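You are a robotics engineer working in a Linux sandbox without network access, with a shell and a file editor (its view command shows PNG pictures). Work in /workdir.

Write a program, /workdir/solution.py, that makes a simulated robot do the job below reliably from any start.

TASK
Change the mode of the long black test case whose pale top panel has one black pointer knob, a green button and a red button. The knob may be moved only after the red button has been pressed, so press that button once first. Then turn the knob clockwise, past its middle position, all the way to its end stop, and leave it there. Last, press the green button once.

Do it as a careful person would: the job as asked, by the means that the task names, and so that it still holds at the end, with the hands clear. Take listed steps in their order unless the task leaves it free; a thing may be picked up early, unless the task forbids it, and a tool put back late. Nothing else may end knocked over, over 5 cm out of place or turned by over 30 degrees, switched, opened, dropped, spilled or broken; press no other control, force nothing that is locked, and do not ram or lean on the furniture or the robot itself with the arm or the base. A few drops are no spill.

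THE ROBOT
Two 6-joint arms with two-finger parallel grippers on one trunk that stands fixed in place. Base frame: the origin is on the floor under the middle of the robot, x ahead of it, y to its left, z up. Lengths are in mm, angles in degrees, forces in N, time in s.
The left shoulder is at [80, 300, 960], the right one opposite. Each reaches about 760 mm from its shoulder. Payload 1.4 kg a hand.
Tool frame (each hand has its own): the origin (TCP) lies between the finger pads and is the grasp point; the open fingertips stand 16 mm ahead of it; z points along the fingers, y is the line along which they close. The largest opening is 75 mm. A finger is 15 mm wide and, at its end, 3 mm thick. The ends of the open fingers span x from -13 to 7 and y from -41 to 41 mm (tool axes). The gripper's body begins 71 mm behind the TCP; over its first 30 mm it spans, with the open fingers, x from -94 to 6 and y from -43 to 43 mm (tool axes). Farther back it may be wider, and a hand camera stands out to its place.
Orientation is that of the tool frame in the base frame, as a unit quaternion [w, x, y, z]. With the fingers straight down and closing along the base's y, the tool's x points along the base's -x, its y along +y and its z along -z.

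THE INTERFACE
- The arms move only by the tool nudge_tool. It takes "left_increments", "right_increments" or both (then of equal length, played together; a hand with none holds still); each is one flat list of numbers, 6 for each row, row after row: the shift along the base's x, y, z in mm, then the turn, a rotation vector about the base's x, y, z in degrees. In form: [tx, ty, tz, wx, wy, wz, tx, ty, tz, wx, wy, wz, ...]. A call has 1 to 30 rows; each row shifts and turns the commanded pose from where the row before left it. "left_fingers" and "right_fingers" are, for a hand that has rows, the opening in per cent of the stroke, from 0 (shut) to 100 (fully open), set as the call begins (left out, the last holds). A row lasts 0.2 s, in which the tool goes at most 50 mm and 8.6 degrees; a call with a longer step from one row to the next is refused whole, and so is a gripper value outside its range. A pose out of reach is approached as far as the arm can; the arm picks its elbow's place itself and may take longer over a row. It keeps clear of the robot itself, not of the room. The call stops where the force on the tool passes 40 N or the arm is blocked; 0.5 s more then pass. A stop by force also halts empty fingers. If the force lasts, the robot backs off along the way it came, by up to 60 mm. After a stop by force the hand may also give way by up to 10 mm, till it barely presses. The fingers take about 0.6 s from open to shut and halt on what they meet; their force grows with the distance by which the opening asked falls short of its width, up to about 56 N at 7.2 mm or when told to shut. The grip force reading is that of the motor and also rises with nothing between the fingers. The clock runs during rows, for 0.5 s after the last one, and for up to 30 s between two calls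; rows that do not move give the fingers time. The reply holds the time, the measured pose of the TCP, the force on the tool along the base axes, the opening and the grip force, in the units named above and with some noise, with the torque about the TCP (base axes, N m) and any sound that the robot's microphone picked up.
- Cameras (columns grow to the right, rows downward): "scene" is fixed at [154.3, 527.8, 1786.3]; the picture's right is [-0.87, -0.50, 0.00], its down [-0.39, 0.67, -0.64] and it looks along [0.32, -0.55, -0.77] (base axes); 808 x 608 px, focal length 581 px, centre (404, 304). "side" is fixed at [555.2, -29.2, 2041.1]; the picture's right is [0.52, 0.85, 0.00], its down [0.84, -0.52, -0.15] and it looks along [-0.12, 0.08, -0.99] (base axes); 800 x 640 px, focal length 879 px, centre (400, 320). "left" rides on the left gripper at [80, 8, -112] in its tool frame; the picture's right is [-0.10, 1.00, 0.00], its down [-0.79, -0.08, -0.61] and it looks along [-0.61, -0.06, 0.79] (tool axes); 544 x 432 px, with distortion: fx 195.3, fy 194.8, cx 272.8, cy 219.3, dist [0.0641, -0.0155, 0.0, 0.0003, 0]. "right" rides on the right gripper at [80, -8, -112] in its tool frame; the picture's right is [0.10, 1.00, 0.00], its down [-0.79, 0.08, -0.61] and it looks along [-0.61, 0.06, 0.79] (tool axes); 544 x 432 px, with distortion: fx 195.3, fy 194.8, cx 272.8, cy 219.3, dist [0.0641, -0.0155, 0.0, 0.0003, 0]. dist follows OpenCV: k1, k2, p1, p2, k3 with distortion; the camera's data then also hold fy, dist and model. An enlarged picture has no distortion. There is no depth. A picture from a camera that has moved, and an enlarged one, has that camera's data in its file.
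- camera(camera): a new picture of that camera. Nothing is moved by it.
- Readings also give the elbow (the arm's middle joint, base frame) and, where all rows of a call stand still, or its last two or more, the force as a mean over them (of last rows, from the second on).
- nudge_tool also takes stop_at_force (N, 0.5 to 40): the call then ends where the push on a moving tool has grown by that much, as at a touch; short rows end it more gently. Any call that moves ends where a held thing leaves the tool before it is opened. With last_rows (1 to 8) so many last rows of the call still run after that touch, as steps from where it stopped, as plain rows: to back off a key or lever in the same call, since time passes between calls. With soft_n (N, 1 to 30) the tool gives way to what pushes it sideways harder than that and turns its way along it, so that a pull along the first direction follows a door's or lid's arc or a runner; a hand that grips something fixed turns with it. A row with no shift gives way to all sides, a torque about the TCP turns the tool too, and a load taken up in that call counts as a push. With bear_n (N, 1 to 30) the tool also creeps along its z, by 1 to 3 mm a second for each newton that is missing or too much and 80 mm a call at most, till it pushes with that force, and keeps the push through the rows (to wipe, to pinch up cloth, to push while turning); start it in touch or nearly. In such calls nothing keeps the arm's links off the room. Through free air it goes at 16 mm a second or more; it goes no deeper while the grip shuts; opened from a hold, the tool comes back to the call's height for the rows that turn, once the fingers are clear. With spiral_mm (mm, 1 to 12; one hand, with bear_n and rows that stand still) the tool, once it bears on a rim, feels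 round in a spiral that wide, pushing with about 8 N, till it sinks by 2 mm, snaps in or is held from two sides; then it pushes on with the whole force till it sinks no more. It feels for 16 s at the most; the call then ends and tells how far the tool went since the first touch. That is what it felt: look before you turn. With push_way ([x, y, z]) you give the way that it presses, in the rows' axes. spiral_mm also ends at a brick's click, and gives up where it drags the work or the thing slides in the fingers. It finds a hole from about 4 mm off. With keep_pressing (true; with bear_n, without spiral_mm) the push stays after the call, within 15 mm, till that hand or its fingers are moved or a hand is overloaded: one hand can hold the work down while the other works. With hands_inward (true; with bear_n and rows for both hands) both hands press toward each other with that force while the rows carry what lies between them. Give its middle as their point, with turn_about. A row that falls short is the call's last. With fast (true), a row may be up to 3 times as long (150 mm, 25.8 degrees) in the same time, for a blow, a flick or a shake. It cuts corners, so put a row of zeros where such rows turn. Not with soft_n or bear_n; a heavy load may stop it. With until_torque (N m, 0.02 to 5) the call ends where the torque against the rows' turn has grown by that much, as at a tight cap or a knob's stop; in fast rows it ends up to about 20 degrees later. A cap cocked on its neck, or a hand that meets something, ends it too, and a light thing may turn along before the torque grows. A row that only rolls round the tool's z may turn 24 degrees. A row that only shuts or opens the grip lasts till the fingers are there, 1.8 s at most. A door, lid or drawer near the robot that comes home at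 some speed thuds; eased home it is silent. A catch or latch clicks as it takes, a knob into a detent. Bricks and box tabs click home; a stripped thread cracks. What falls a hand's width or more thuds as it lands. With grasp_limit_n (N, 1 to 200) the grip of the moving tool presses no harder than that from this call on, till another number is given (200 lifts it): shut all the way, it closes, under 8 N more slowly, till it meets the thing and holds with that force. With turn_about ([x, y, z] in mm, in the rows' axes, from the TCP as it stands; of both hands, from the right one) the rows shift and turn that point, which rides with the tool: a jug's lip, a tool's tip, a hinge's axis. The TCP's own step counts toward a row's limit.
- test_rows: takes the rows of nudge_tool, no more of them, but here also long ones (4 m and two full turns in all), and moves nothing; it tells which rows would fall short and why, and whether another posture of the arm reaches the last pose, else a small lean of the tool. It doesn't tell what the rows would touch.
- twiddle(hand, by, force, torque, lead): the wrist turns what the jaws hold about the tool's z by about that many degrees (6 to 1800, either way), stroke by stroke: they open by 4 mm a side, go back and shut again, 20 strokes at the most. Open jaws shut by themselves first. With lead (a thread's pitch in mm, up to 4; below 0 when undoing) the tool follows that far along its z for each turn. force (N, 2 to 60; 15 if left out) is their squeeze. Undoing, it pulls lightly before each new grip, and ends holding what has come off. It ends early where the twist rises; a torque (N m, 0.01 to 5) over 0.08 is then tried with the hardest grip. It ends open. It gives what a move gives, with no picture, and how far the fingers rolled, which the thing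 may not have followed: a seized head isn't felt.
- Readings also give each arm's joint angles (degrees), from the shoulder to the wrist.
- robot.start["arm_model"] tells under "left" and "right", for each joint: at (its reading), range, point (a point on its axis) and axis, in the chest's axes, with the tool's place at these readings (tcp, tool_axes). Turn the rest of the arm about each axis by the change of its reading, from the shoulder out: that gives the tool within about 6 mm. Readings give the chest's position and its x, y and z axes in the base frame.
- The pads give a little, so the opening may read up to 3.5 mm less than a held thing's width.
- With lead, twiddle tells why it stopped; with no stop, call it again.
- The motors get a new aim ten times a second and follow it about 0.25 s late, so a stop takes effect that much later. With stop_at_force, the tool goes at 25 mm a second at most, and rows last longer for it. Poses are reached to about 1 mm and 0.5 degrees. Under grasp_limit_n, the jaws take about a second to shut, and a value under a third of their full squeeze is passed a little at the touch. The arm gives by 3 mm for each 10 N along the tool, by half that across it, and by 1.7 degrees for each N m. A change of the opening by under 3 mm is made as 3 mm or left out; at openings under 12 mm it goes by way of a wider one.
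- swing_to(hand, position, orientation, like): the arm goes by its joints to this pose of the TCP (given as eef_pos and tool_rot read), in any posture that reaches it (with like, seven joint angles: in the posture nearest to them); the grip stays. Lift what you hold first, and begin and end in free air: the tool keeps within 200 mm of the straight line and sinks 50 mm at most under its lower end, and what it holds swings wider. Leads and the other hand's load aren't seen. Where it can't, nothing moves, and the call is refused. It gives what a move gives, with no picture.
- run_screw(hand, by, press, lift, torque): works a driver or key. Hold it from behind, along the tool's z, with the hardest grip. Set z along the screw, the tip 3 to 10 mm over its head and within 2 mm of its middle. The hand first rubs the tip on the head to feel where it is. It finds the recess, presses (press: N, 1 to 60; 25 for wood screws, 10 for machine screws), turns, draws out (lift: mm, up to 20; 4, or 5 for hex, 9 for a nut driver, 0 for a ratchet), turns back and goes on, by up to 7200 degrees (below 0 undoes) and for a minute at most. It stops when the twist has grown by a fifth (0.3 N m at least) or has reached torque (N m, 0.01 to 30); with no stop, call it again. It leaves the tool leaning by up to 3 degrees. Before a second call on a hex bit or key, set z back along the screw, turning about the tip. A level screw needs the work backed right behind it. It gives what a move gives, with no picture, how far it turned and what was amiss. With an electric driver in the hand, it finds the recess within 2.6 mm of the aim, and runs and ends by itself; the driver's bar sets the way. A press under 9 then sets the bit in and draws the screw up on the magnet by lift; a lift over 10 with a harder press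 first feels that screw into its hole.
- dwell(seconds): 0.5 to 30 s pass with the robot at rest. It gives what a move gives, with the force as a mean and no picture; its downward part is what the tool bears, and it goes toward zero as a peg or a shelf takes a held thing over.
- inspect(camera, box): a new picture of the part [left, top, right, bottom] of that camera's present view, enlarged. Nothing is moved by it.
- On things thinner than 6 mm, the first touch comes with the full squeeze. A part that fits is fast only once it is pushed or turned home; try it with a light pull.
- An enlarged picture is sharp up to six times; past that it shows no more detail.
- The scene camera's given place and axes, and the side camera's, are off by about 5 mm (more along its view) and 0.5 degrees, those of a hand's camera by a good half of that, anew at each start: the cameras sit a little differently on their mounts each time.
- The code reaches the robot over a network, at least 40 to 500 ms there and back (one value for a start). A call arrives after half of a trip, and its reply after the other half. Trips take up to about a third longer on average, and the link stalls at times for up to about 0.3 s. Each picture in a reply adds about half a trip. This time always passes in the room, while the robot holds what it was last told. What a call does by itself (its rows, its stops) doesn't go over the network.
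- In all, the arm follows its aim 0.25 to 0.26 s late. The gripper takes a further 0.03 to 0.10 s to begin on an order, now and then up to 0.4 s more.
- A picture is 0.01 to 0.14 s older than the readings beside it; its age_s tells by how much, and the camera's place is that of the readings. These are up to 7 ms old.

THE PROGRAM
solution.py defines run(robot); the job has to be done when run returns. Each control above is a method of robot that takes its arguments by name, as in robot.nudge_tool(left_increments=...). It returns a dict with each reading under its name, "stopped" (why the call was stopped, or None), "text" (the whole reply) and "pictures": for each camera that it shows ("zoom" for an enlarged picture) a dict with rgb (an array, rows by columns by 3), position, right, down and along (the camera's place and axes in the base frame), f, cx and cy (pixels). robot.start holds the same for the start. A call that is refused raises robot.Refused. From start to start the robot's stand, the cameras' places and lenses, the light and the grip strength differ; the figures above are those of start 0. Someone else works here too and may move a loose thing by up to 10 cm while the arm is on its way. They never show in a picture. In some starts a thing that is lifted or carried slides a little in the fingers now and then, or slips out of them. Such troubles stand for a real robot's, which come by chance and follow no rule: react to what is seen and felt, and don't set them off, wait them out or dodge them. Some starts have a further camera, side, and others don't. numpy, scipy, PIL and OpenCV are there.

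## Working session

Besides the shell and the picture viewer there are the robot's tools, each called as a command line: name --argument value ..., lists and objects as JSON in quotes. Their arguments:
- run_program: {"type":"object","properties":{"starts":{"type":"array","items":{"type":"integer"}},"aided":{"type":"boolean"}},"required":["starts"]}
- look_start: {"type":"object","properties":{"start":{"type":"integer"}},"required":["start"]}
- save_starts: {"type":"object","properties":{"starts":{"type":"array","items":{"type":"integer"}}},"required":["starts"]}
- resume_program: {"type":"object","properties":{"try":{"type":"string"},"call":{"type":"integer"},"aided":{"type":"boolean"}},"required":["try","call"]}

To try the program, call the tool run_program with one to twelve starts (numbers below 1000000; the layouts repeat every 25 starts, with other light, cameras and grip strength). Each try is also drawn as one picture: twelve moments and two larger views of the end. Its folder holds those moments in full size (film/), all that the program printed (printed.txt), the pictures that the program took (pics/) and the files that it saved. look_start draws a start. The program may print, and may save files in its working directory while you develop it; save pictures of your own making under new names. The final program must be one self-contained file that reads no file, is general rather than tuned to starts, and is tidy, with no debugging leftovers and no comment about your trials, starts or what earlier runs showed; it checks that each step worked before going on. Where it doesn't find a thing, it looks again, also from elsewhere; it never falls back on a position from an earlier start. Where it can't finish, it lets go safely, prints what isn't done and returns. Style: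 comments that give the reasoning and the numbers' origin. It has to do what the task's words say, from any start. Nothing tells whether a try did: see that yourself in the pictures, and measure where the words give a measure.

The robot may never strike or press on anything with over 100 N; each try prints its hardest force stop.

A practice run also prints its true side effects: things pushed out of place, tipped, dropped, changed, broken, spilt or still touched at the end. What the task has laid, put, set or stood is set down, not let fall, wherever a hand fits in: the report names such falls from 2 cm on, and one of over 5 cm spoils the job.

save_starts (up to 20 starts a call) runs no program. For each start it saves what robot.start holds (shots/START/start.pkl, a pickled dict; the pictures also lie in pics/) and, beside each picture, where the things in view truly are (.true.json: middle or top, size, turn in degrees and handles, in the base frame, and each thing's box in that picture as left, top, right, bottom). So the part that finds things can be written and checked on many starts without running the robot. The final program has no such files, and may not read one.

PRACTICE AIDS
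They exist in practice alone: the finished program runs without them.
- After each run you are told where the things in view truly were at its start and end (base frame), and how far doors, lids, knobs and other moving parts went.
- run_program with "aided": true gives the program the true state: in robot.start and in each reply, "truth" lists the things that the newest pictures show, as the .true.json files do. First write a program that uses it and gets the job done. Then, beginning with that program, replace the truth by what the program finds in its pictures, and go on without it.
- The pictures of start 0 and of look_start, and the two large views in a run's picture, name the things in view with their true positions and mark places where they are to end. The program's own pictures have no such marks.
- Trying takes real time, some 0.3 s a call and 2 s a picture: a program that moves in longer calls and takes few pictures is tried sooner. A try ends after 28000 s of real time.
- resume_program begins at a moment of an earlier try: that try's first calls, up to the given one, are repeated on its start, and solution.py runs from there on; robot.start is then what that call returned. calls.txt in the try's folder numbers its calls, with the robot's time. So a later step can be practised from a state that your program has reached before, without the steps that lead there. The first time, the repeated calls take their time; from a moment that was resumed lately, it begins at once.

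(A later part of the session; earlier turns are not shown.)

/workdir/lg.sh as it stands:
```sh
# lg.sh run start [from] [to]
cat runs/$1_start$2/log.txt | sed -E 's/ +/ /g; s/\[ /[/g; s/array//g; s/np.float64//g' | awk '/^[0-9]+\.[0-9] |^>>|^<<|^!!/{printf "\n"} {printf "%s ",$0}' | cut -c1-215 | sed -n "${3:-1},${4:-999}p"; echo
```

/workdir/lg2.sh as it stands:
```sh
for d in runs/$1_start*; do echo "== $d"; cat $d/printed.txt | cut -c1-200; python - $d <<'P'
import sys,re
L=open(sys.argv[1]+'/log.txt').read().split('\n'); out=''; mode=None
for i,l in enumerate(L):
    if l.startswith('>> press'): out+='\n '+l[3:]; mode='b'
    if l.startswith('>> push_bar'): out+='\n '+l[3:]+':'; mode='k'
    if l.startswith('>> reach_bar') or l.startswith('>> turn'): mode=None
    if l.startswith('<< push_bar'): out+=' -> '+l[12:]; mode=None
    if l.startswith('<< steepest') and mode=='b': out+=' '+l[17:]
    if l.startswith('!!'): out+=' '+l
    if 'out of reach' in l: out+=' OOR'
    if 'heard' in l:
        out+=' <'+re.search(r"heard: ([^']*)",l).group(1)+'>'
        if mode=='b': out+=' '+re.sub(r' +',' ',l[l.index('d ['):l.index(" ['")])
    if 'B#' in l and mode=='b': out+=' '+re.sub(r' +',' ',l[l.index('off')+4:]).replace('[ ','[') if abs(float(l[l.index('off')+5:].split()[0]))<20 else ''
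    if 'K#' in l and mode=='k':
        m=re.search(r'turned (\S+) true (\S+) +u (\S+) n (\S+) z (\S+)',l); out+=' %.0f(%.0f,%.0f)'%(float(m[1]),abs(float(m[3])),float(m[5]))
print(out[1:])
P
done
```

```bash
cd /workdir && sh lg2.sh 014
```

```text
== runs/014_start0
 press red lean 52 [0.1 -0.6 30.2] [5.4 1.5 12.4] <click> d [-14. -8.9 -60.4] got [-3.2 -3.2 -9.7] F [1.6, 0.6, 6.7] el 70.2
 push_bar 0 12.0 46.0: -0(13,14) 0(13,11) 0(12,9) 1(11,8) 2(11,7) 3(11,11) -> slipped OOR
 push_bar 0 10.5 46.0: 24(10,13) 24(12,10) 24(12,10) 24(13,7) <click> 54(11,10) -> there
 push_bar 180 12.5 96.0: 54(11,11) 54(11,11) 54(11,11) 54(11,11) 54(10,12) 54(10,11) 54(10,11) 54(10,11) 54(10,11) 54(9,11) 54(9,11) 55(9,11) <click> -> slipped !! turn_knob Lost('the knob is not where it was expected')
 push_bar 180 12.5 96.0: 98(10,9) 99(11,13) 98(12,17) -> there
 press green lean 56 [2.2 -0.5 34.5] <click> d [-13.2 -9.6 -62.4] got [ -3.3 -1.9 -11. ] F [2.2, 1.2, 4.5] el 71.2
== runs/014_start23
 press red lean 48 [1.6 3.3 29.6] [5.3 5.8 11.4] [-2.3 1.9 13.4] [-0.8 1.7 11.3] <click> d [-12.5 -10.9 -63.3] got [ 0.1 -2.9 -13.2] F [-0.2, 0.3, 5.5] el 78.2
 push_bar 0 12.0 46.0: 1(13,14) 1(11,11) 1(10,10) 2(10,7) 3(10,7) 3(10,9) 4(10,9) <click> -> slipped
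 push_bar 180 12.5 96.0: 53(13,12) 52(13,11) 52(12,12) 52(13,12) 52(12,11) 52(12,11) 52(11,11) 60(8,10) 62(8,10) 62(8,10) 62(8,10) 63(7,9) <click> -> slipped !! turn_knob Lost('the knob is not where it was expected') OOR
 push_bar 180 12.5 96.0: 100(12,13) 99(10,11) 99(10,11) -> there OOR
 press green lean 50 [1.2 6.9 32.9] [-0.1 0.2 10.8] <click> d [-12.2 -10.7 -62.8] got [ -0.4 -2.1 -11.2] F [2.2, 2.5, 6.7] el 72.3
== runs/014_start3
 press red lean 48 [1.6 -0.2 31.8] [2.1 1.6 12. ] [-0.5 -0.2 13. ] <click> d [-13.1 -8.6 -65. ] got [ 3.5 -0.2 -12.2] F [4.0, 2.2, 7.3] el 74.5
 push_bar 0 12.0 46.0: 0(15,12) 0(12,10) 0(11,9) 1(11,7) 3(13,6) 7(12,10) <click> -> slipped
 push_bar 180 12.5 96.0: 57(12,10) 57(12,12) 57(12,14) 57(12,13) 57(11,14) 56(11,14) 56(8,13) 56(8,13) 56(6,11) 56(6,11) 56(6,11) 56(6,11) 56(6,11) <click> -> slipped !! turn_knob Lost('the knob is not where it was expected')
 push_bar 180 12.5 96.0: 98(11,10) 98(10,9) 98(11,11) -> there
 press green lean 48 [-1.2 3.5 31.5] [-2.5 -8.1 21.5] [3.8 6.2 9.4] <click> d [-12.8 -10.7 -57.1] got [ 2. -3.4 -5.7] F [3.2, 2.1, 6.4] el 67.3
== runs/014_start4
 press red lean 48 [0.7 0.2 29.5] [3.3 2.4 15.1] <click> d [-13.6 -10.9 -62.1] got [ -1.6 -2.5 -11.9] F [0.2, 1.3, 7.0] el 76.3
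 push_bar 0 12.0 46.0: 2(12,14) 9(12,14) <click> 54(10,15) -> there
 push_bar 180 12.5 96.0: 53(12,16) 52(11,14) 52(11,14) 53(11,14) <click> -> slipped
 push_bar 180 12.5 96.0: 98(13,10) 98(12,9) 98(12,9) -> there OOR
 press green lean 48 [3.2 5.8 33.9] <click> d [-12. -13.6 -60.5] got [-0.3 -2. -9.8] F [-4.0, -1.0, 1.6] el 65.1
```

```bash
cd /workdir && for s in 3 0; do sh lg.sh 014 $s | awk '/>> push_bar/{p=1} p{print} /<< push_bar/{p=0}' | sed -E 's/true \S+//' | cut -c1-175 | head -34; echo; done;  sh lg.sh 014 4 | awk '/>> push_bar/{p=1} p{print} /<< push_bar/{p=0}' | sed -E 's/true \S+//' | cut -c1-175 | sed -n 7,16p; sh lg.sh 014 3 | awk '/>> press green/{p=1} p{print}' | cut -c1-175 | sed -n 7,16p
```

```text
>> push_bar 0 12.0 46.0 
48.8 l d [3.9 -5.4 0.3] got [2.7 -0.2 -2.2] F [-5.4, 2.1, -3.2] el 62.1   K#18 turned 0.0  u 14.6 n 6.9 z 12.1 [594.1 118. 1103. ] 
50.6 l d [0.7 -5.9 1.8] got [-1.1 -1.8 -1.4] F [-6.3, 3.8, -2.5] el 61.3   K#19 turned 0.1  u 12.5 n 7.2 z 10.5 [594.6 117.6 1103.3] 
52.4 l d [2.4 -4.6 3.4] got [-0.4 -1.4 -1.4] F [-2.2, 3.1, 2.0] el 61.5   K#20 turned 0.4  u 11.3 n 7.1 z 8.9 [594.8 117.2 1103.5] 
54.2 l d [2.7 -4.2 4.2] got [0.2 -0.6 -2.2] F [-4.0, 4.5, 0.4] el 62.0   K#21 turned 1.0  u 11.4 n 6.8 z 6.6 [594.5 116.8 1103.6] 
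56.0 l d [2.1 -4.5 5.6] got [1.3 0.5 -0.3] F [0.3, 5.6, 4.7] el 62.7   K#22 turned 2.6  u 12.6 n 6.8 z 6.1 [594.7 116.4 1103.9] 
57.8 l d [1.8 -5.8 5.8] got [0.6 -0.5 3.8] F [-10.4, 6.9, -1.8] el 62.1   K#23 turned 7.0  u 12.5 n 7.3 z 10.1 [594.6 115.9 1103.7] 
59.5 l d [0.7 -8.6 2.6] got [11.9 -34.4 23.3] F [-4.5, 1.2, -2.3] el 61.9 ['heard: click'] 
61.2 l d [-6.8 4.7 20.1] got [-6.2 2.7 26.7] F [-7.4, 1.5, -5.3] el 34.9  
<< push_bar slipped 
>> push_bar 180 12.5 96.0 
77.4 l d [2.2 13.6 -0.5] got [0.4 7.3 -1.4] F [5.3, -5.5, 3.1] el 64.0   K#30 turned 56.8  u -12.2 n -5.9 z 9.6 [592.5 116. 1094.6] 
79.2 l d [1.4 8.3 2. ] got [0.4 0.6 2.3] F [-1.5, -1.5, -3.2] el 64.1   K#31 turned 56.7  u -12.3 n -6.0 z 11.8 [592.9 116.8 1094.7] 
81.0 l d [2.1 8.4 -0.4] got [0.7 0.4 1.6] F [-4.9, -1.6, -4.1] el 63.6   K#32 turned 56.8  u -11.6 n -5.7 z 13.6 [592.9 116.9 1094.5] 
82.8 l d [1.4 7.9 -1.6] got [0.1 0.8 -0.4] F [-1.3, -5.5, 0.0] el 63.6   K#33 turned 56.7  u -11.7 n -5.6 z 13.3 [593.1 117.6 1094.4] 
84.6 l d [1.6 8.4 -1.4] got [0.3 0.6 -0. ] F [-5.5, -3.6, -2.5] el 63.5   K#34 turned 56.8  u -11.3 n -5.7 z 13.5 [593.1 118.4 1094.3] 
86.4 l d [1.2 8.6 -1.5] got [1. 0.9 -0.2] F [-2.4, -7.1, 0.8] el 63.2   K#35 turned 56.4  u -11.0 n -5.7 z 13.6 [593.7 119.4 1093.9] 
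88.2 l d [1.4 8.7 -1.9] got [2.8 0.6 -0.7] F [-6.7, -5.8, -1.8] el 63.8   K#36 turned 56.3  u -8.4 n -5.4 z 13.0 [593.8 120.1 1093.9] 
90.0 l d [-0.4 8.6 -1.2] got [0.1 0.6 0.4] F [-5.3, -8.7, -0.9] el 63.5   K#37 turned 56.3  u -8.3 n -5.7 z 13.4 [593.9 121. 1093.8] 
91.8 l d [-0.6 8.8 -1.4] got [2.7 0.4 -2.4] F [-7.1, -8.3, -1.3] el 64.3   K#38 turned 56.2  u -5.6 n -5.9 z 11.0 [593.9 121.9 1093.8] 
93.6 l d [-2.3 9.1 0.1] got [0. 0.8 0.2] F [-4.9, -11.3, -1.9] el 63.8   K#39 turned 56.4  u -5.5 n -5.7 z 11.0 [593.8 122.5 1094. ] 
95.4 l d [-2.3 8.8 0.3] got [-0. 0.6 0.4] F [2.1, -16.9, 3.0] el 63.9   K#40 turned 56.1  u -5.9 n -6.0 z 11.1 [594.2 123.5 1094.3] 
97.2 l d [-1.9 9. 0.2] got [0.2 0.7 -0.4] F [-3.2, -14.4, -0.3] el 64.0   K#41 turned 55.8  u -5.9 n -6.0 z 10.8 [594.3 124.1 1094.2] 
99.1 l d [-2.2 8.7 -0. ] got [0.3 1.1 0.2] F [0.7, -17.8, 3.1] el 63.9   K#42 turned 56.3  u -6.0 n -5.8 z 11.2 [594.7 124.9 1094.1] 
100.9 l d [-1.3 9. 0.1] got [-9.2 120.5 0.1] F [-2.7, 1.4, -1.9] el 63.7 ['heard: click'] 
102.9 l d [-6.7 9.2 31. ] got [-5. 0.1 24.3] F [-2.7, -0.5, -3.4] el 75.8  
<< push_bar slipped 
>> push_bar 180 12.5 96.0 
121.1 l d [6.4 9.9 2. ] got [3.8 4.8 -1.2] F [-0.6, -3.0, 0.2] el 63.6   K#50 turned 97.9  u -11.2 n -5.9 z 9.7 [592.1 116.5 1095.4] 
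122.9 l d [3.3 8. 2.9] got [0.9 -0.3 -0.8] F [-0.7, -3.3, -1.5] el 63.6   K#51 turned 97.9  u -10.1 n -6.2 z 8.9 [592.5 117.1 1095.3] 
124.7 l d [3.4 7.7 3. ] got [-0.1 1.6 2.4] F [-2.6, -3.0, -0.5] el 63.1   K#52 turned 97.6  u -10.8 n -5.5 z 10.9 [592.4 117.8 1095.8] 
126.7 l d [-16.4 -19.5 16.6] got [-7.7 1. 27.2] F [-3.6, 2.5, -5.4] el 57.7  
<< push_bar there 

>> push_bar 0 12.0 46.0 
44.9 l d [4.6 -5.4 1.4] got [3.3 -0.5 0.5] F [-7.1, 2.5, -3.0] el 58.7   K#16 turned -0.1  u 13.4 n 7.4 z 13.9 [588.8 113.8 1104.4] 
46.3 l d [1.8 -5.4 0.5] got [-0.4 -1.2 -2.9] F [-8.1, 4.1, -4.1] el 57.9   K#17 turned 0.3  u 12.7 n 7.2 z 10.9 [588.7 113.2 1104.5] 
47.9 l d [1.7 -5. 2.9] got [-0.4 -1.1 -1. ] F [0.1, 2.8, 2.8] el 57.5   K#18 turned 0.3  u 11.7 n 7.1 z 9.3 [588.9 112.9 1105. ] 
49.5 l d [2.4 -4.3 4.3] got [-0.1 -1. -1.7] F [-1.0, 3.8, 3.9] el 57.7   K#19 turned 1.3  u 10.7 n 6.8 z 7.5 [589. 112.9 1105.1] 
51.1 l d [2.6 -4.1 4.9] got [0.3 -0.4 0.2] F [0.8, 5.1, 5.4] el 58.7   K#20 turned 2.2  u 11.0 n 7.0 z 7.4 [589. 112.2 1105.5] 
52.7 l d [2.3 -5.2 5.2] got [0.3 0. 3.5] F [-11.7, 7.6, -3.4] el 58.0   K#21 turned 2.8  u 11.2 n 7.7 z 11.2 [589.4 111.6 1105.1] 
54.2 l d [2.5 -5. 2.1] got [14.2 -28.8 26.4] F [-5.7, 0.7, -2.6] el 56.6  
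55.8 l d [-8.7 5.4 27.4] got [-7.2 3.1 29. ] F [-2.1, 1.0, -1.8] el 17.5  
<< push_bar slipped 
>> push_bar 0 10.5 46.0 
72.8 l d [0.5 -9.8 3.8] got [0.2 -3.5 2.6] F [-6.2, 2.4, -3.1] el 64.3   K#30 turned 23.8  u 10.5 n 7.5 z 12.7 [587.9 113.9 1105. ] 
74.5 l d [0.7 -7.1 1. ] got [1.3 -0.5 -2.2] F [-6.7, 3.2, -2.9] el 63.0   K#31 turned 24.1  u 12.2 n 7.0 z 10.4 [587.4 113.2 1105. ] 
76.1 l d [-1. -7.5 2.6] got [-0.2 -0.8 -0.3] F [0.5, 5.1, 2.6] el 62.5   K#32 turned 24.3  u 11.9 n 7.1 z 9.7 [587.5 112.5 1105.5] 
77.7 l d [-0.3 -7.5 3.5] got [0.5 -0.3 -2.2] F [0.2, 5.3, 3.4] el 62.9   K#33 turned 24.4  u 12.9 n 6.6 z 7.2 [586.9 112.3 1105.8] 
79.4 l d [-1.6 -7.1 4.8] got [3.2 -5.8 2.7] F [-0.4, 6.0, -0.3] el 63.6 ['heard: click']  K#34 turned 53.9  u 11.3 n 7.1 z 10.2 [587.3 111.8 1105.5] 
81.2 l d [1.4 33.2 9.1] got [-6.3 4.9 25.4] F [-6.4, 0.5, -3.8] el 57.0  
<< push_bar there 
>> push_bar 180 12.5 96.0 
96.4 l d [1.4 12.9 -0.7] got [1. 6.1 -0.4] F [4.4, -6.0, 2.7] el 65.4   K#41 turned 54.5  u -10.9 n -6.8 z 11.1 [586.3 116.7 1099.1] 
98.0 l d [0.7 8.8 0.6] got [-0.1 1. 0.3] F [4.8, -6.5, 3.3] el 65.8   K#42 turned 54.2  u -11.4 n -6.5 z 11.4 [586.6 117.4 1099.1] 
99.7 l d [1.5 8.3 -0.2] got [0.7 0.4 -0.3] F [0.0, -4.4, -0.8] el 65.9   K#43 turned 54.2  u -10.7 n -6.8 z 11.0 [586.7 118.2 1099.1] 
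101.3 l d [0.9 8.6 0.1] got [0. 0.5 0.1] F [1.5, -7.3, 2.2] el 65.9   K#44 turned 54.0  u -10.9 n -6.8 z 11.3 [586.8 118.7 1099. ] 
103.0 l d [0.9 8.1 -0.3] got [0.5 0.6 -0.2] F [-0.8, -5.4, -0.7] el 66.1   K#45 turned 53.7  u -10.3 n -7.0 z 11.5 [586.8 119.7 1098.7] 
104.6 l d [0.4 8.7 -0.6] got [0.2 1. -0. ] F [1.9, -9.8, 3.2] el 66.8   K#46 turned 53.9  u -10.1 n -6.6 z 11.0 [586.8 120.3 1099. ] 
106.2 l d [0.4 8.4 0.5] got [0.2 0.4 -0.3] F [-7.2, -4.9, -3.7] el 66.2   K#47 turned 53.8  u -10.2 n -6.8 z 11.3 [587. 120.9 1098.4] 
107.8 l d [0.6 8.4 -0.8] got [-0.1 0.9 -0.2] F [-4.0, -8.8, -1.3] el 66.1   K#48 turned 53.8  u -10.4 n -6.7 z 11.0 [587.1 121.7 1098.5] 
109.5 l d [0.6 8.5 0.1] got [0.6 0.9 0.1] F [-0.1, -12.9, 2.9] el 66.2   K#49 turned 53.8  u -10.0 n -6.7 z 11.0 [587.3 122.6 1098.7] 
111.1 l d [0.5 8.7 0.3] got [1.3 0.5 -0.3] F [-0.3, -13.2, 3.7] el 66.8   K#50 turned 53.8  u -8.8 n -7.0 z 10.6 [587.4 123.6 1098.7] 
112.7 l d [-0.3 8.8 0.3] got [0. 1. -0.1] F [-2.5, -16.7, 1.9] el 66.8   K#51 turned 53.8  u -8.8 n -6.8 z 10.7 [587.5 124.3 1098.6] 
114.3 l d [-0.3 8.6 0.1] got [0.1 0.9 -0.1] F [-7.6, -12.8, -2.5] el 66.8   K#52 turned 55.1  u -8.6 n -6.6 z 10.6 [587.5 124.8 1098.5] 
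116.0 l d [0.5 8.8 0.9] got [1.2 107.9 8.5] F [2.8, -1.0, 0.6] el 66.9 ['heard: click'] 
117.7 l d [-8.4 5.3 30.7] got [-5.7 0. 24.6] F [1.7, -0.9, -0.4] el 72.7  
<< push_bar slipped 

>> push_bar 180 12.5 96.0 
72.8 l d [0.2 12. 1.6] got [-0.1 6.3 6.3] F [4.7, -4.3, 3.9] el 71.1   K#26 turned 52.6  u -12.0 n -6.2 z 16.1 [539.3 166.7 1097.6] 
74.6 l d [1.7 9.3 -2.8] got [0.9 1. -1.7] F [1.0, -3.6, 1.2] el 71.7   K#27 turned 52.3  u -11.4 n -6.2 z 14.2 [539.5 167.7 1097.7] 
76.5 l d [0.8 8.8 -1.7] got [0.8 0.6 -0.7] F [2.4, -6.3, 1.2] el 72.1   K#28 turned 52.0  u -10.8 n -6.2 z 13.8 [539.8 168.3 1097.5] 
78.3 l d [0.6 8.3 -1.9] got [0.2 1. -0.2] F [-3.4, -3.8, -1.0] el 72.2   K#29 turned 52.9  u -10.6 n -5.9 z 13.6 [539.8 168.9 1097.5] 
80.3 l d [0.3 8.6 -1.3] got [-3.6 36.6 0.3] F [2.8, -1.0, 3.1] el 71.9 ['heard: click'] 
81.9 l d [-11.3 -2.9 34.2] got [-7.1 -2.3 26. ] F [-0.9, 0.8, -2.6] el 69.5  
<< push_bar slipped 
>> push_bar 180 12.5 96.0 
98.6 l d [6.5 9.1 1.9] got [3.2 5.6 -0.5] F [-0.8, -2.6, -0.9] el 72.9   K#36 turned 98.3  u -12.6 n -5.5 z 10.1 [538.4 167.3 1098.5] 
139.3 r d [68.9 58.7 -82.5] got [66.8 59.6 -83.6] F [-7.0, -4.1, -5.4] el 55.0   B#56 green [582.4 -17.9 1075.8] moved [1.3 -7. 10.8] off [-37.9 -19.5 49.1] 
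141.2 r d [37.6 19.5 -17.2] got [36.7 21.2 -13.8] F [-5.7, -4.1, -3.5] el 42.7   B#57 green [582.4 -19.7 1079.5] moved [0.1 -1.8 3.7] off [-1.2 3.5 31.5] 
142.4 r d [1.2 -3.5 -11.5] got [3.7 -0.1 -19.3] F [11.5, 7.1, 6.4] el 47.7   B#58 green [587.5 -8.1 1070.3] moved [5.1 11.5 -9.2] off [-2.5 -8.1 21.5] 
143.7 r d [2.5 8.1 -8.5] got [2.1 4.5 -2. ] F [6.9, 3.6, 4.5] el 49.0   B#59 green [583.2 -17.9 1080.3] moved [-4.2 -9.8 10.1] off [3.8 6.2 9.4] 
144.8 r d [-3.8 -6.2 -1. ] got [-1.1 -2.3 -4.3] F [6.7, 4.3, 3.5] el 52.4  
145.7 r d [-2.8 -3.9 -1. ] got [-2.7 -3.3 -0. ] F [7.5, 5.0, 5.2] el 55.2  
148.5 r d [-12.8 -10.7 -57.1] got [2. -3.4 -5.7] F [3.2, 2.1, 6.4] el 67.3 ['heard: click'] 
150.2 r d [4.9 3.8 84. ] got [-12.4 -5.8 36.3] F [-4.7, -2.0, -4.2] el 49.2  
151.8 r d [-73.7 -38.1 61. ] got [-68.9 -38.1 60.6] F [6.5, 2.9, 5.2] el 54.8  
155.3 r d [-195.7 -182.6 74.9] got [-195.6 -184.7 77.7] F [-0.6, 2.1, -5.2] el 60.4  
```

```bash
cd /workdir && ls && cat mk.sh && cat p1.py
```

```text
body.py
chk.py
cont.py
core.py
dev.py
final.py
fit2.py
fit3.py
kdim.py
kdim2.py
kfit.py
kin.py
lg.sh
lg2.sh
lib.py
m1.png
m2.png
meas.py
mk.sh
mont.py
ov.py
p1.py
p2.py
pics
pnp.py
r3.py
r4.py
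reach.py
reach2.py
runs
shots
solution.py
start0
tfind.py
tknob.py
vis.py
cat p1.py p2.py > final.py; cat final.py dev.py > solution.py; python -m pyflakes final.py 2>/dev/null; python -c "import final"
"""Change the test case's mode: red button, knob clockwise to its end stop, green button.

The panel lies above the shoulders and near the end of the arms' reach. The tool gets there only
leaning by about 50 degrees, and at that lean its body would meet the panel in a grip on the knob.
So all is done with the tip of the shut fingers: the right hand presses the buttons, and the left
hand pushes the knob round, first by the pointer of its bar and then by the tail.

The arms' readings may be centimetres off the room. Each aim therefore comes from the working
hand's own camera, which sees the control and the fingertip with the same error.

Lengths are in mm and angles in degrees. A heading is measured about the vertical from the base's x.
"""
import itertools

import cv2
import numpy as np
from scipy import ndimage
from scipy.optimize import least_squares
from scipy.spatial import ConvexHull
from scipy.spatial.transform import Rotation

UP = np.array([0.0, 0.0, 1.0])
STILL = np.zeros(3)

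# The instrument's dimensions, measured in enlarged pictures of its panel.
BUTTON_RADIUS, BUTTON_HEIGHT = 10.0, 10.0
BUTTON_PITCH = 60.0                    # from the red button to the green one
KNOB_OFFSET = (200.0, -10.0)           # from the red button: along the row, and to the row's left
DISC_RADIUS, DISC_HEIGHT = 15.0, 5.1   # the knob is a disc with a bar across it
BAR_HALF_LENGTH, BAR_HALF_WIDTH, BAR_TOP, BAR_CHAMFER = 15.2, 5.4, 23.4, 2.2
KNOB_STEP = 50.0                       # between the three marks of the knob's scale
POINTER, TAIL = 0, 180                 # the bar's two ends, by their headings from the pointer

# The corner of the shut fingers on the camera's side, in the tool frame (from the data sheet).
NOMINAL_TIP = np.array([7.0, 0.0, 16.0])


class Trouble(Exception):
    """A step can't be done, or didn't work."""


class Lost(Trouble):
    """A control isn't seen where it should be; the step may be begun again."""


# ---------------------------------------------------------------- geometry

def level(heading):
    return np.array([np.cos(np.radians(heading)), np.sin(np.radians(heading)), 0.0])


def heading_of(vector):
    return np.degrees(np.arctan2(vector[1], vector[0]))


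def about(axis, angle):
    return Rotation.from_euler(axis, angle, degrees=True).as_matrix()


def tool_axes(heading, lean, roll=0.0):
    """Fingers leaning from straight down toward a heading, and rolled about their own line."""
    return about('z', heading) @ about('y', -lean) @ np.diag([-1.0, 1.0, -1.0]) @ about('z', roll)


def turn_between(start, end):
    return np.degrees(Rotation.from_matrix(end @ start.T).as_rotvec())


def ring(radius, height):
    angles = np.linspace(0, 2 * np.pi, 40, endpoint=False)
    return np.c_[radius * np.cos(angles), radius * np.sin(angles), np.full(40, height)]


# ---------------------------------------------------------------- pictures

def lens_stretch(pic, x, y):
    k1, k2 = pic.get('dist', (0.0, 0.0))[:2]
    r2 = x * x + y * y
    return 1 + k1 * r2 + k2 * r2 * r2


def project(pic, points):
    d = np.asarray(points, float) - pic['position']
    x, y = (d @ pic[axis] / (d @ pic['along']) for axis in ('right', 'down'))
    f = pic['f'] * lens_stretch(pic, x, y)
    return np.stack([pic['cx'] + f * x, pic['cy'] + f * y], -1)


def ray(pic, pixel):
    x, y = seen = (np.asarray(pixel) - (pic['cx'], pic['cy'])) / pic['f']
    for _ in range(5):
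        x, y = seen / lens_stretch(pic, x, y)
    way = pic['along'] + x * pic['right'] + y * pic['down']
    return way / np.linalg.norm(way)


def px_per_mm(pic, point):
    return pic['f'] / np.linalg.norm(point - pic['position'])


def disk(radius):
    size = 2 * max(int(radius), 1) + 1
    return cv2.getStructuringElement(cv2.MORPH_ELLIPSE, (size, size))


def smooth(pic):
    return cv2.GaussianBlur(pic['rgb'].astype(np.float32), (0, 0), 0.8)


def tint(pic, colour):
    """How far one colour stands out over the other two; glare adds to all three and cancels."""
    rgb = smooth(pic)
    channel = ('red', 'green').index(colour)
    return rgb[..., channel] - np.delete(rgb, channel, 2).max(2)


def blobs(mask):
    """Each connected patch of a mask as (label, centre, area), with the picture of labels."""
    count, labels, stats, centres = cv2.connectedComponentsWithStats(mask.astype(np.uint8))
    return [(i, centres[i] + 0.5, stats[i, cv2.CC_STAT_AREA]) for i in range(1, count)], labels


def nearest_blob(mask, pixel, least_area):
    patches, labels = blobs(mask)
    patches = [p for p in patches if p[2] >= least_area]
    if not patches:
        return None
    return (labels == min(patches, key=lambda p: np.linalg.norm(p[1] - pixel))[0]).astype(np.uint8)


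def outline(mask, usable):
    """The usable points on a patch's rim, without those where the picture's border cuts it."""
    contours = cv2.findContours(mask, cv2.RETR_EXTERNAL, cv2.CHAIN_APPROX_NONE)[0]
    if not contours:
        return np.empty((0, 2))
    x, y = max(contours, key=len)[:, 0].T
    inside = (x > 2) & (y > 2) & (x < mask.shape[1] - 3) & (y < mask.shape[0] - 3)
    return np.c_[x, y][inside & usable[y, x]] + 0.5


def off_silhouette(pic, solids, rim):
    """How far rim pixels lie outside the silhouette of some convex solids (their corners)."""
    sides = [ConvexHull(project(pic, solid)).equations for solid in solids]
    # Rim pixels are the last ones inside the patch, half a pixel short of its edge.
    return np.min([(rim @ s[:, :2].T + s[:, 2]).max(1) for s in sides], 0) + 0.5


# ---------------------------------------------------------------- finding the controls from afar

def find_controls(pic):
    """The button tops and the knob's foot, to about 2 cm, or None if they aren't all in view.

    The room has other red, green and black things. The controls are told from them as a group: a
    red and a green spot of a button's size, and a black one where the knob belongs to these two.
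    Their known spacing on a level panel gives the depth that one picture lacks.
    """
    wide = disk(25)                    # wider than any of the controls in a whole view
    grey = smooth(pic).mean(2)
    ground = cv2.morphologyEx(grey, cv2.MORPH_CLOSE, wide)
    # Limits at about half the weakest contrast that a button keeps under glare.
    masks = [cv2.morphologyEx(tint(pic, colour), cv2.MORPH_TOPHAT, wide) > limit
             for colour, limit in (('red', 40), ('green', 16))]
    masks.append(cv2.morphologyEx((grey < 0.45 * ground).astype(np.uint8), cv2.MORPH_OPEN, disk(1)))

    def spots(mask):
        """For each spot below the camera: its place and its radius per mm of drop from there."""
        found = [(ray(pic, centre), area) for _, centre, area in blobs(mask)[0] if area >= 10]
        return [(way / -way[2], np.sqrt(area / np.pi) / pic['f'] / -way[2])
                for way, area in found if way[2] < -0.15]

    def sized(radius, true_radius):
        return 0.55 < radius / true_radius < 1.7

    def bare_between(a, b):
        """Whether the middle stretch between two spots is pale panel."""
        x, y = project(pic, pic['position'] + np.linspace(a, b, 11)[4:7]).astype(int).T
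        return np.all(grey[y, x] > max(0.8 * ground[y, x].max(), 0.5 * np.percentile(grey, 90)))

    reds, greens, blacks = map(spots, masks)
    groups = []
    for (red, red_size), (green, green_size) in itertools.product(reds, greens):
        drop = BUTTON_PITCH / max(np.linalg.norm(green - red), 1e-6)
        if not (sized(red_size * drop, BUTTON_RADIUS) and sized(green_size * drop, BUTTON_RADIUS)
                and bare_between(red, green)):
            continue
        row = heading_of(green - red)
        expected = KNOB_OFFSET[0] * level(row) + KNOB_OFFSET[1] * level(row + 90)
        for knob, knob_size in blacks:
            # A pixel's error in the short button pitch is some 7 mm at the knob; allow four.
            error = np.linalg.norm((knob - red) * drop - expected)
            if error < 28 and sized(knob_size * drop, DISC_RADIUS) and bare_between(green, knob):
                groups.append((error, red, green, knob))
    if not groups:
        return None
    _, red, green, knob = min(groups, key=lambda group: group[0])
    drop = np.hypot(*KNOB_OFFSET) / np.linalg.norm(knob - red)
    # The spots' middles lie about 7 mm over the panel.
    red, green, knob = (pic['position'] + way * drop - 7 * UP for way in (red, green, knob))
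    row = heading_of(knob - red) - heading_of(KNOB_OFFSET)
    return {'red': red + BUTTON_HEIGHT * UP, 'green': green + BUTTON_HEIGHT * UP,
            'knob': knob, 'row': row}


# ---------------------------------------------------------------- measuring from close by

def fit_button(pic, colour, guess):
    """The middle of a button's top, from the outline of its cap; None if there is no such cap."""
    scale = px_per_mm(pic, guess)
    strength = tint(pic, colour)
    cap = nearest_blob(strength > max(0.45 * np.percentile(strength, 99.7), 10),
                       project(pic, guess), 60 * scale ** 2)
    rim = () if cap is None else outline(cap, ~pic['fingers'])
    if len(rim) < 40:
        return None
    solid = np.r_[ring(BUTTON_RADIUS - 1, 0), ring(BUTTON_RADIUS, -1), ring(BUTTON_RADIUS, -10)]
    top = pic['position'] + ray(pic, rim.mean(0)) * pic['f'] / scale
    for _ in range(3):
        # The cap's foot is sunk in a collar, so only the upper part of the outline is its own.
        low, high = project(pic, [top - 3 * UP, top])
        upper = rim[(rim - low) @ (high - low) > 0]
        if len(upper) < 20:
            return None
        fit = least_squares(lambda x: off_silhouette(pic, [solid + x], upper), top, loss='soft_l1')
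        top = fit.x
    # A true cap fits to 0.1 mm.
    return top if np.median(np.abs(fit.fun)) < 0.3 * px_per_mm(pic, top) else None


def knob_solids(pose):
    """The disc and the bar for a pose: foot (3), the bar's heading, and the axis' tilt (2)."""
    length, width, c = BAR_HALF_LENGTH, BAR_HALF_WIDTH, BAR_CHAMFER
    corners = [(length - c, width - c, DISC_HEIGHT), (length - c, width - c, BAR_TOP)]
    for z in (DISC_HEIGHT + c, BAR_TOP - c):
        corners += [(length, width - c, z), (length - c, width, z)]
    bar = np.array([(i * x, j * y, z) for x, y, z in corners for i in (-1, 1) for j in (-1, 1)])
    disc = np.r_[ring(DISC_RADIUS, 0), ring(DISC_RADIUS, DISC_HEIGHT)]
    tilt = Rotation.from_rotvec([*pose[4:], 0], degrees=True).as_matrix()
    return [disc @ tilt.T + pose[:3], bar @ (tilt @ about('z', pose[3])).T + pose[:3]]


def knob_rim(pic, guess):
    """The knob's outline, where it stands against the pale panel and not against the fingers."""
    grey, scale, free = smooth(pic).mean(2), px_per_mm(pic, guess), ~pic['fingers']
    black = ((grey < 0.3 * np.percentile(grey, 70)) & free).astype(np.uint8)
    core = nearest_blob(cv2.morphologyEx(black, cv2.MORPH_OPEN, disk(1.5 * scale)),
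                        project(pic, guess + BAR_TOP / 2 * UP), 200 * scale ** 2)
    if core is None:
        return ()
    # The edge is half way from black to the panel right beside it, which may lie in shadow.
    dark = grey < (cv2.dilate(grey, disk(4)) + np.median(grey[core > 0])) / 2
    dark = (dark | (cv2.erode(core, disk(2)) > 0)) & (cv2.dilate(core, disk(3 * scale)) > 0) & free
    # Drop the scale's print and fill the pointer's white line.
    body = dark.astype(np.uint8)
    for step, radius in ((cv2.MORPH_OPEN, 2), (cv2.MORPH_CLOSE, 1.5 * scale), (cv2.MORPH_OPEN, 1.2 * scale)):
        body = cv2.morphologyEx(body, step, disk(radius))
    return outline(body, dark & (cv2.erode(free.astype(np.uint8), disk(3)) > 0))[::3]


def fit_knob(pic, guess, headings):
    """The knob's foot and its pointer's heading, tried from each of the headings; or None.

    The bar looks the same after a half turn, so the heading is given nearest to the first one.
    """
    rim = knob_rim(pic, guess)
    if len(rim) < 40:
        return None
    middle = BAR_TOP / 2 * UP
    foot = pic['position'] + ray(pic, rim.mean(0)) * pic['f'] / px_per_mm(pic, guess + middle) - middle

    def misfit(pose):
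        # The axis is upright but for the few degrees by which the arm's readings are off.
        return np.r_[off_silhouette(pic, knob_solids(pose), rim), 0.5 * pose[4:]]

    def fit(start, loss):
        return least_squares(misfit, start, loss=loss, x_scale=[1, 1, 1, 3, 3, 3], ftol=1e-4)

    # The second, harder loss disregards stretches where a shiny face reads as panel.
    best = min((fit(fit([*foot, h, 0, 0], 'soft_l1').x, 'cauchy') for h in headings),
               key=lambda result: result.cost)
    if np.median(np.abs(best.fun)) > 0.25 * px_per_mm(pic, best.x[:3]):
        return None
    return best.x[:3], headings[0] + (best.x[3] - headings[0] + 90) % 180 - 90
```

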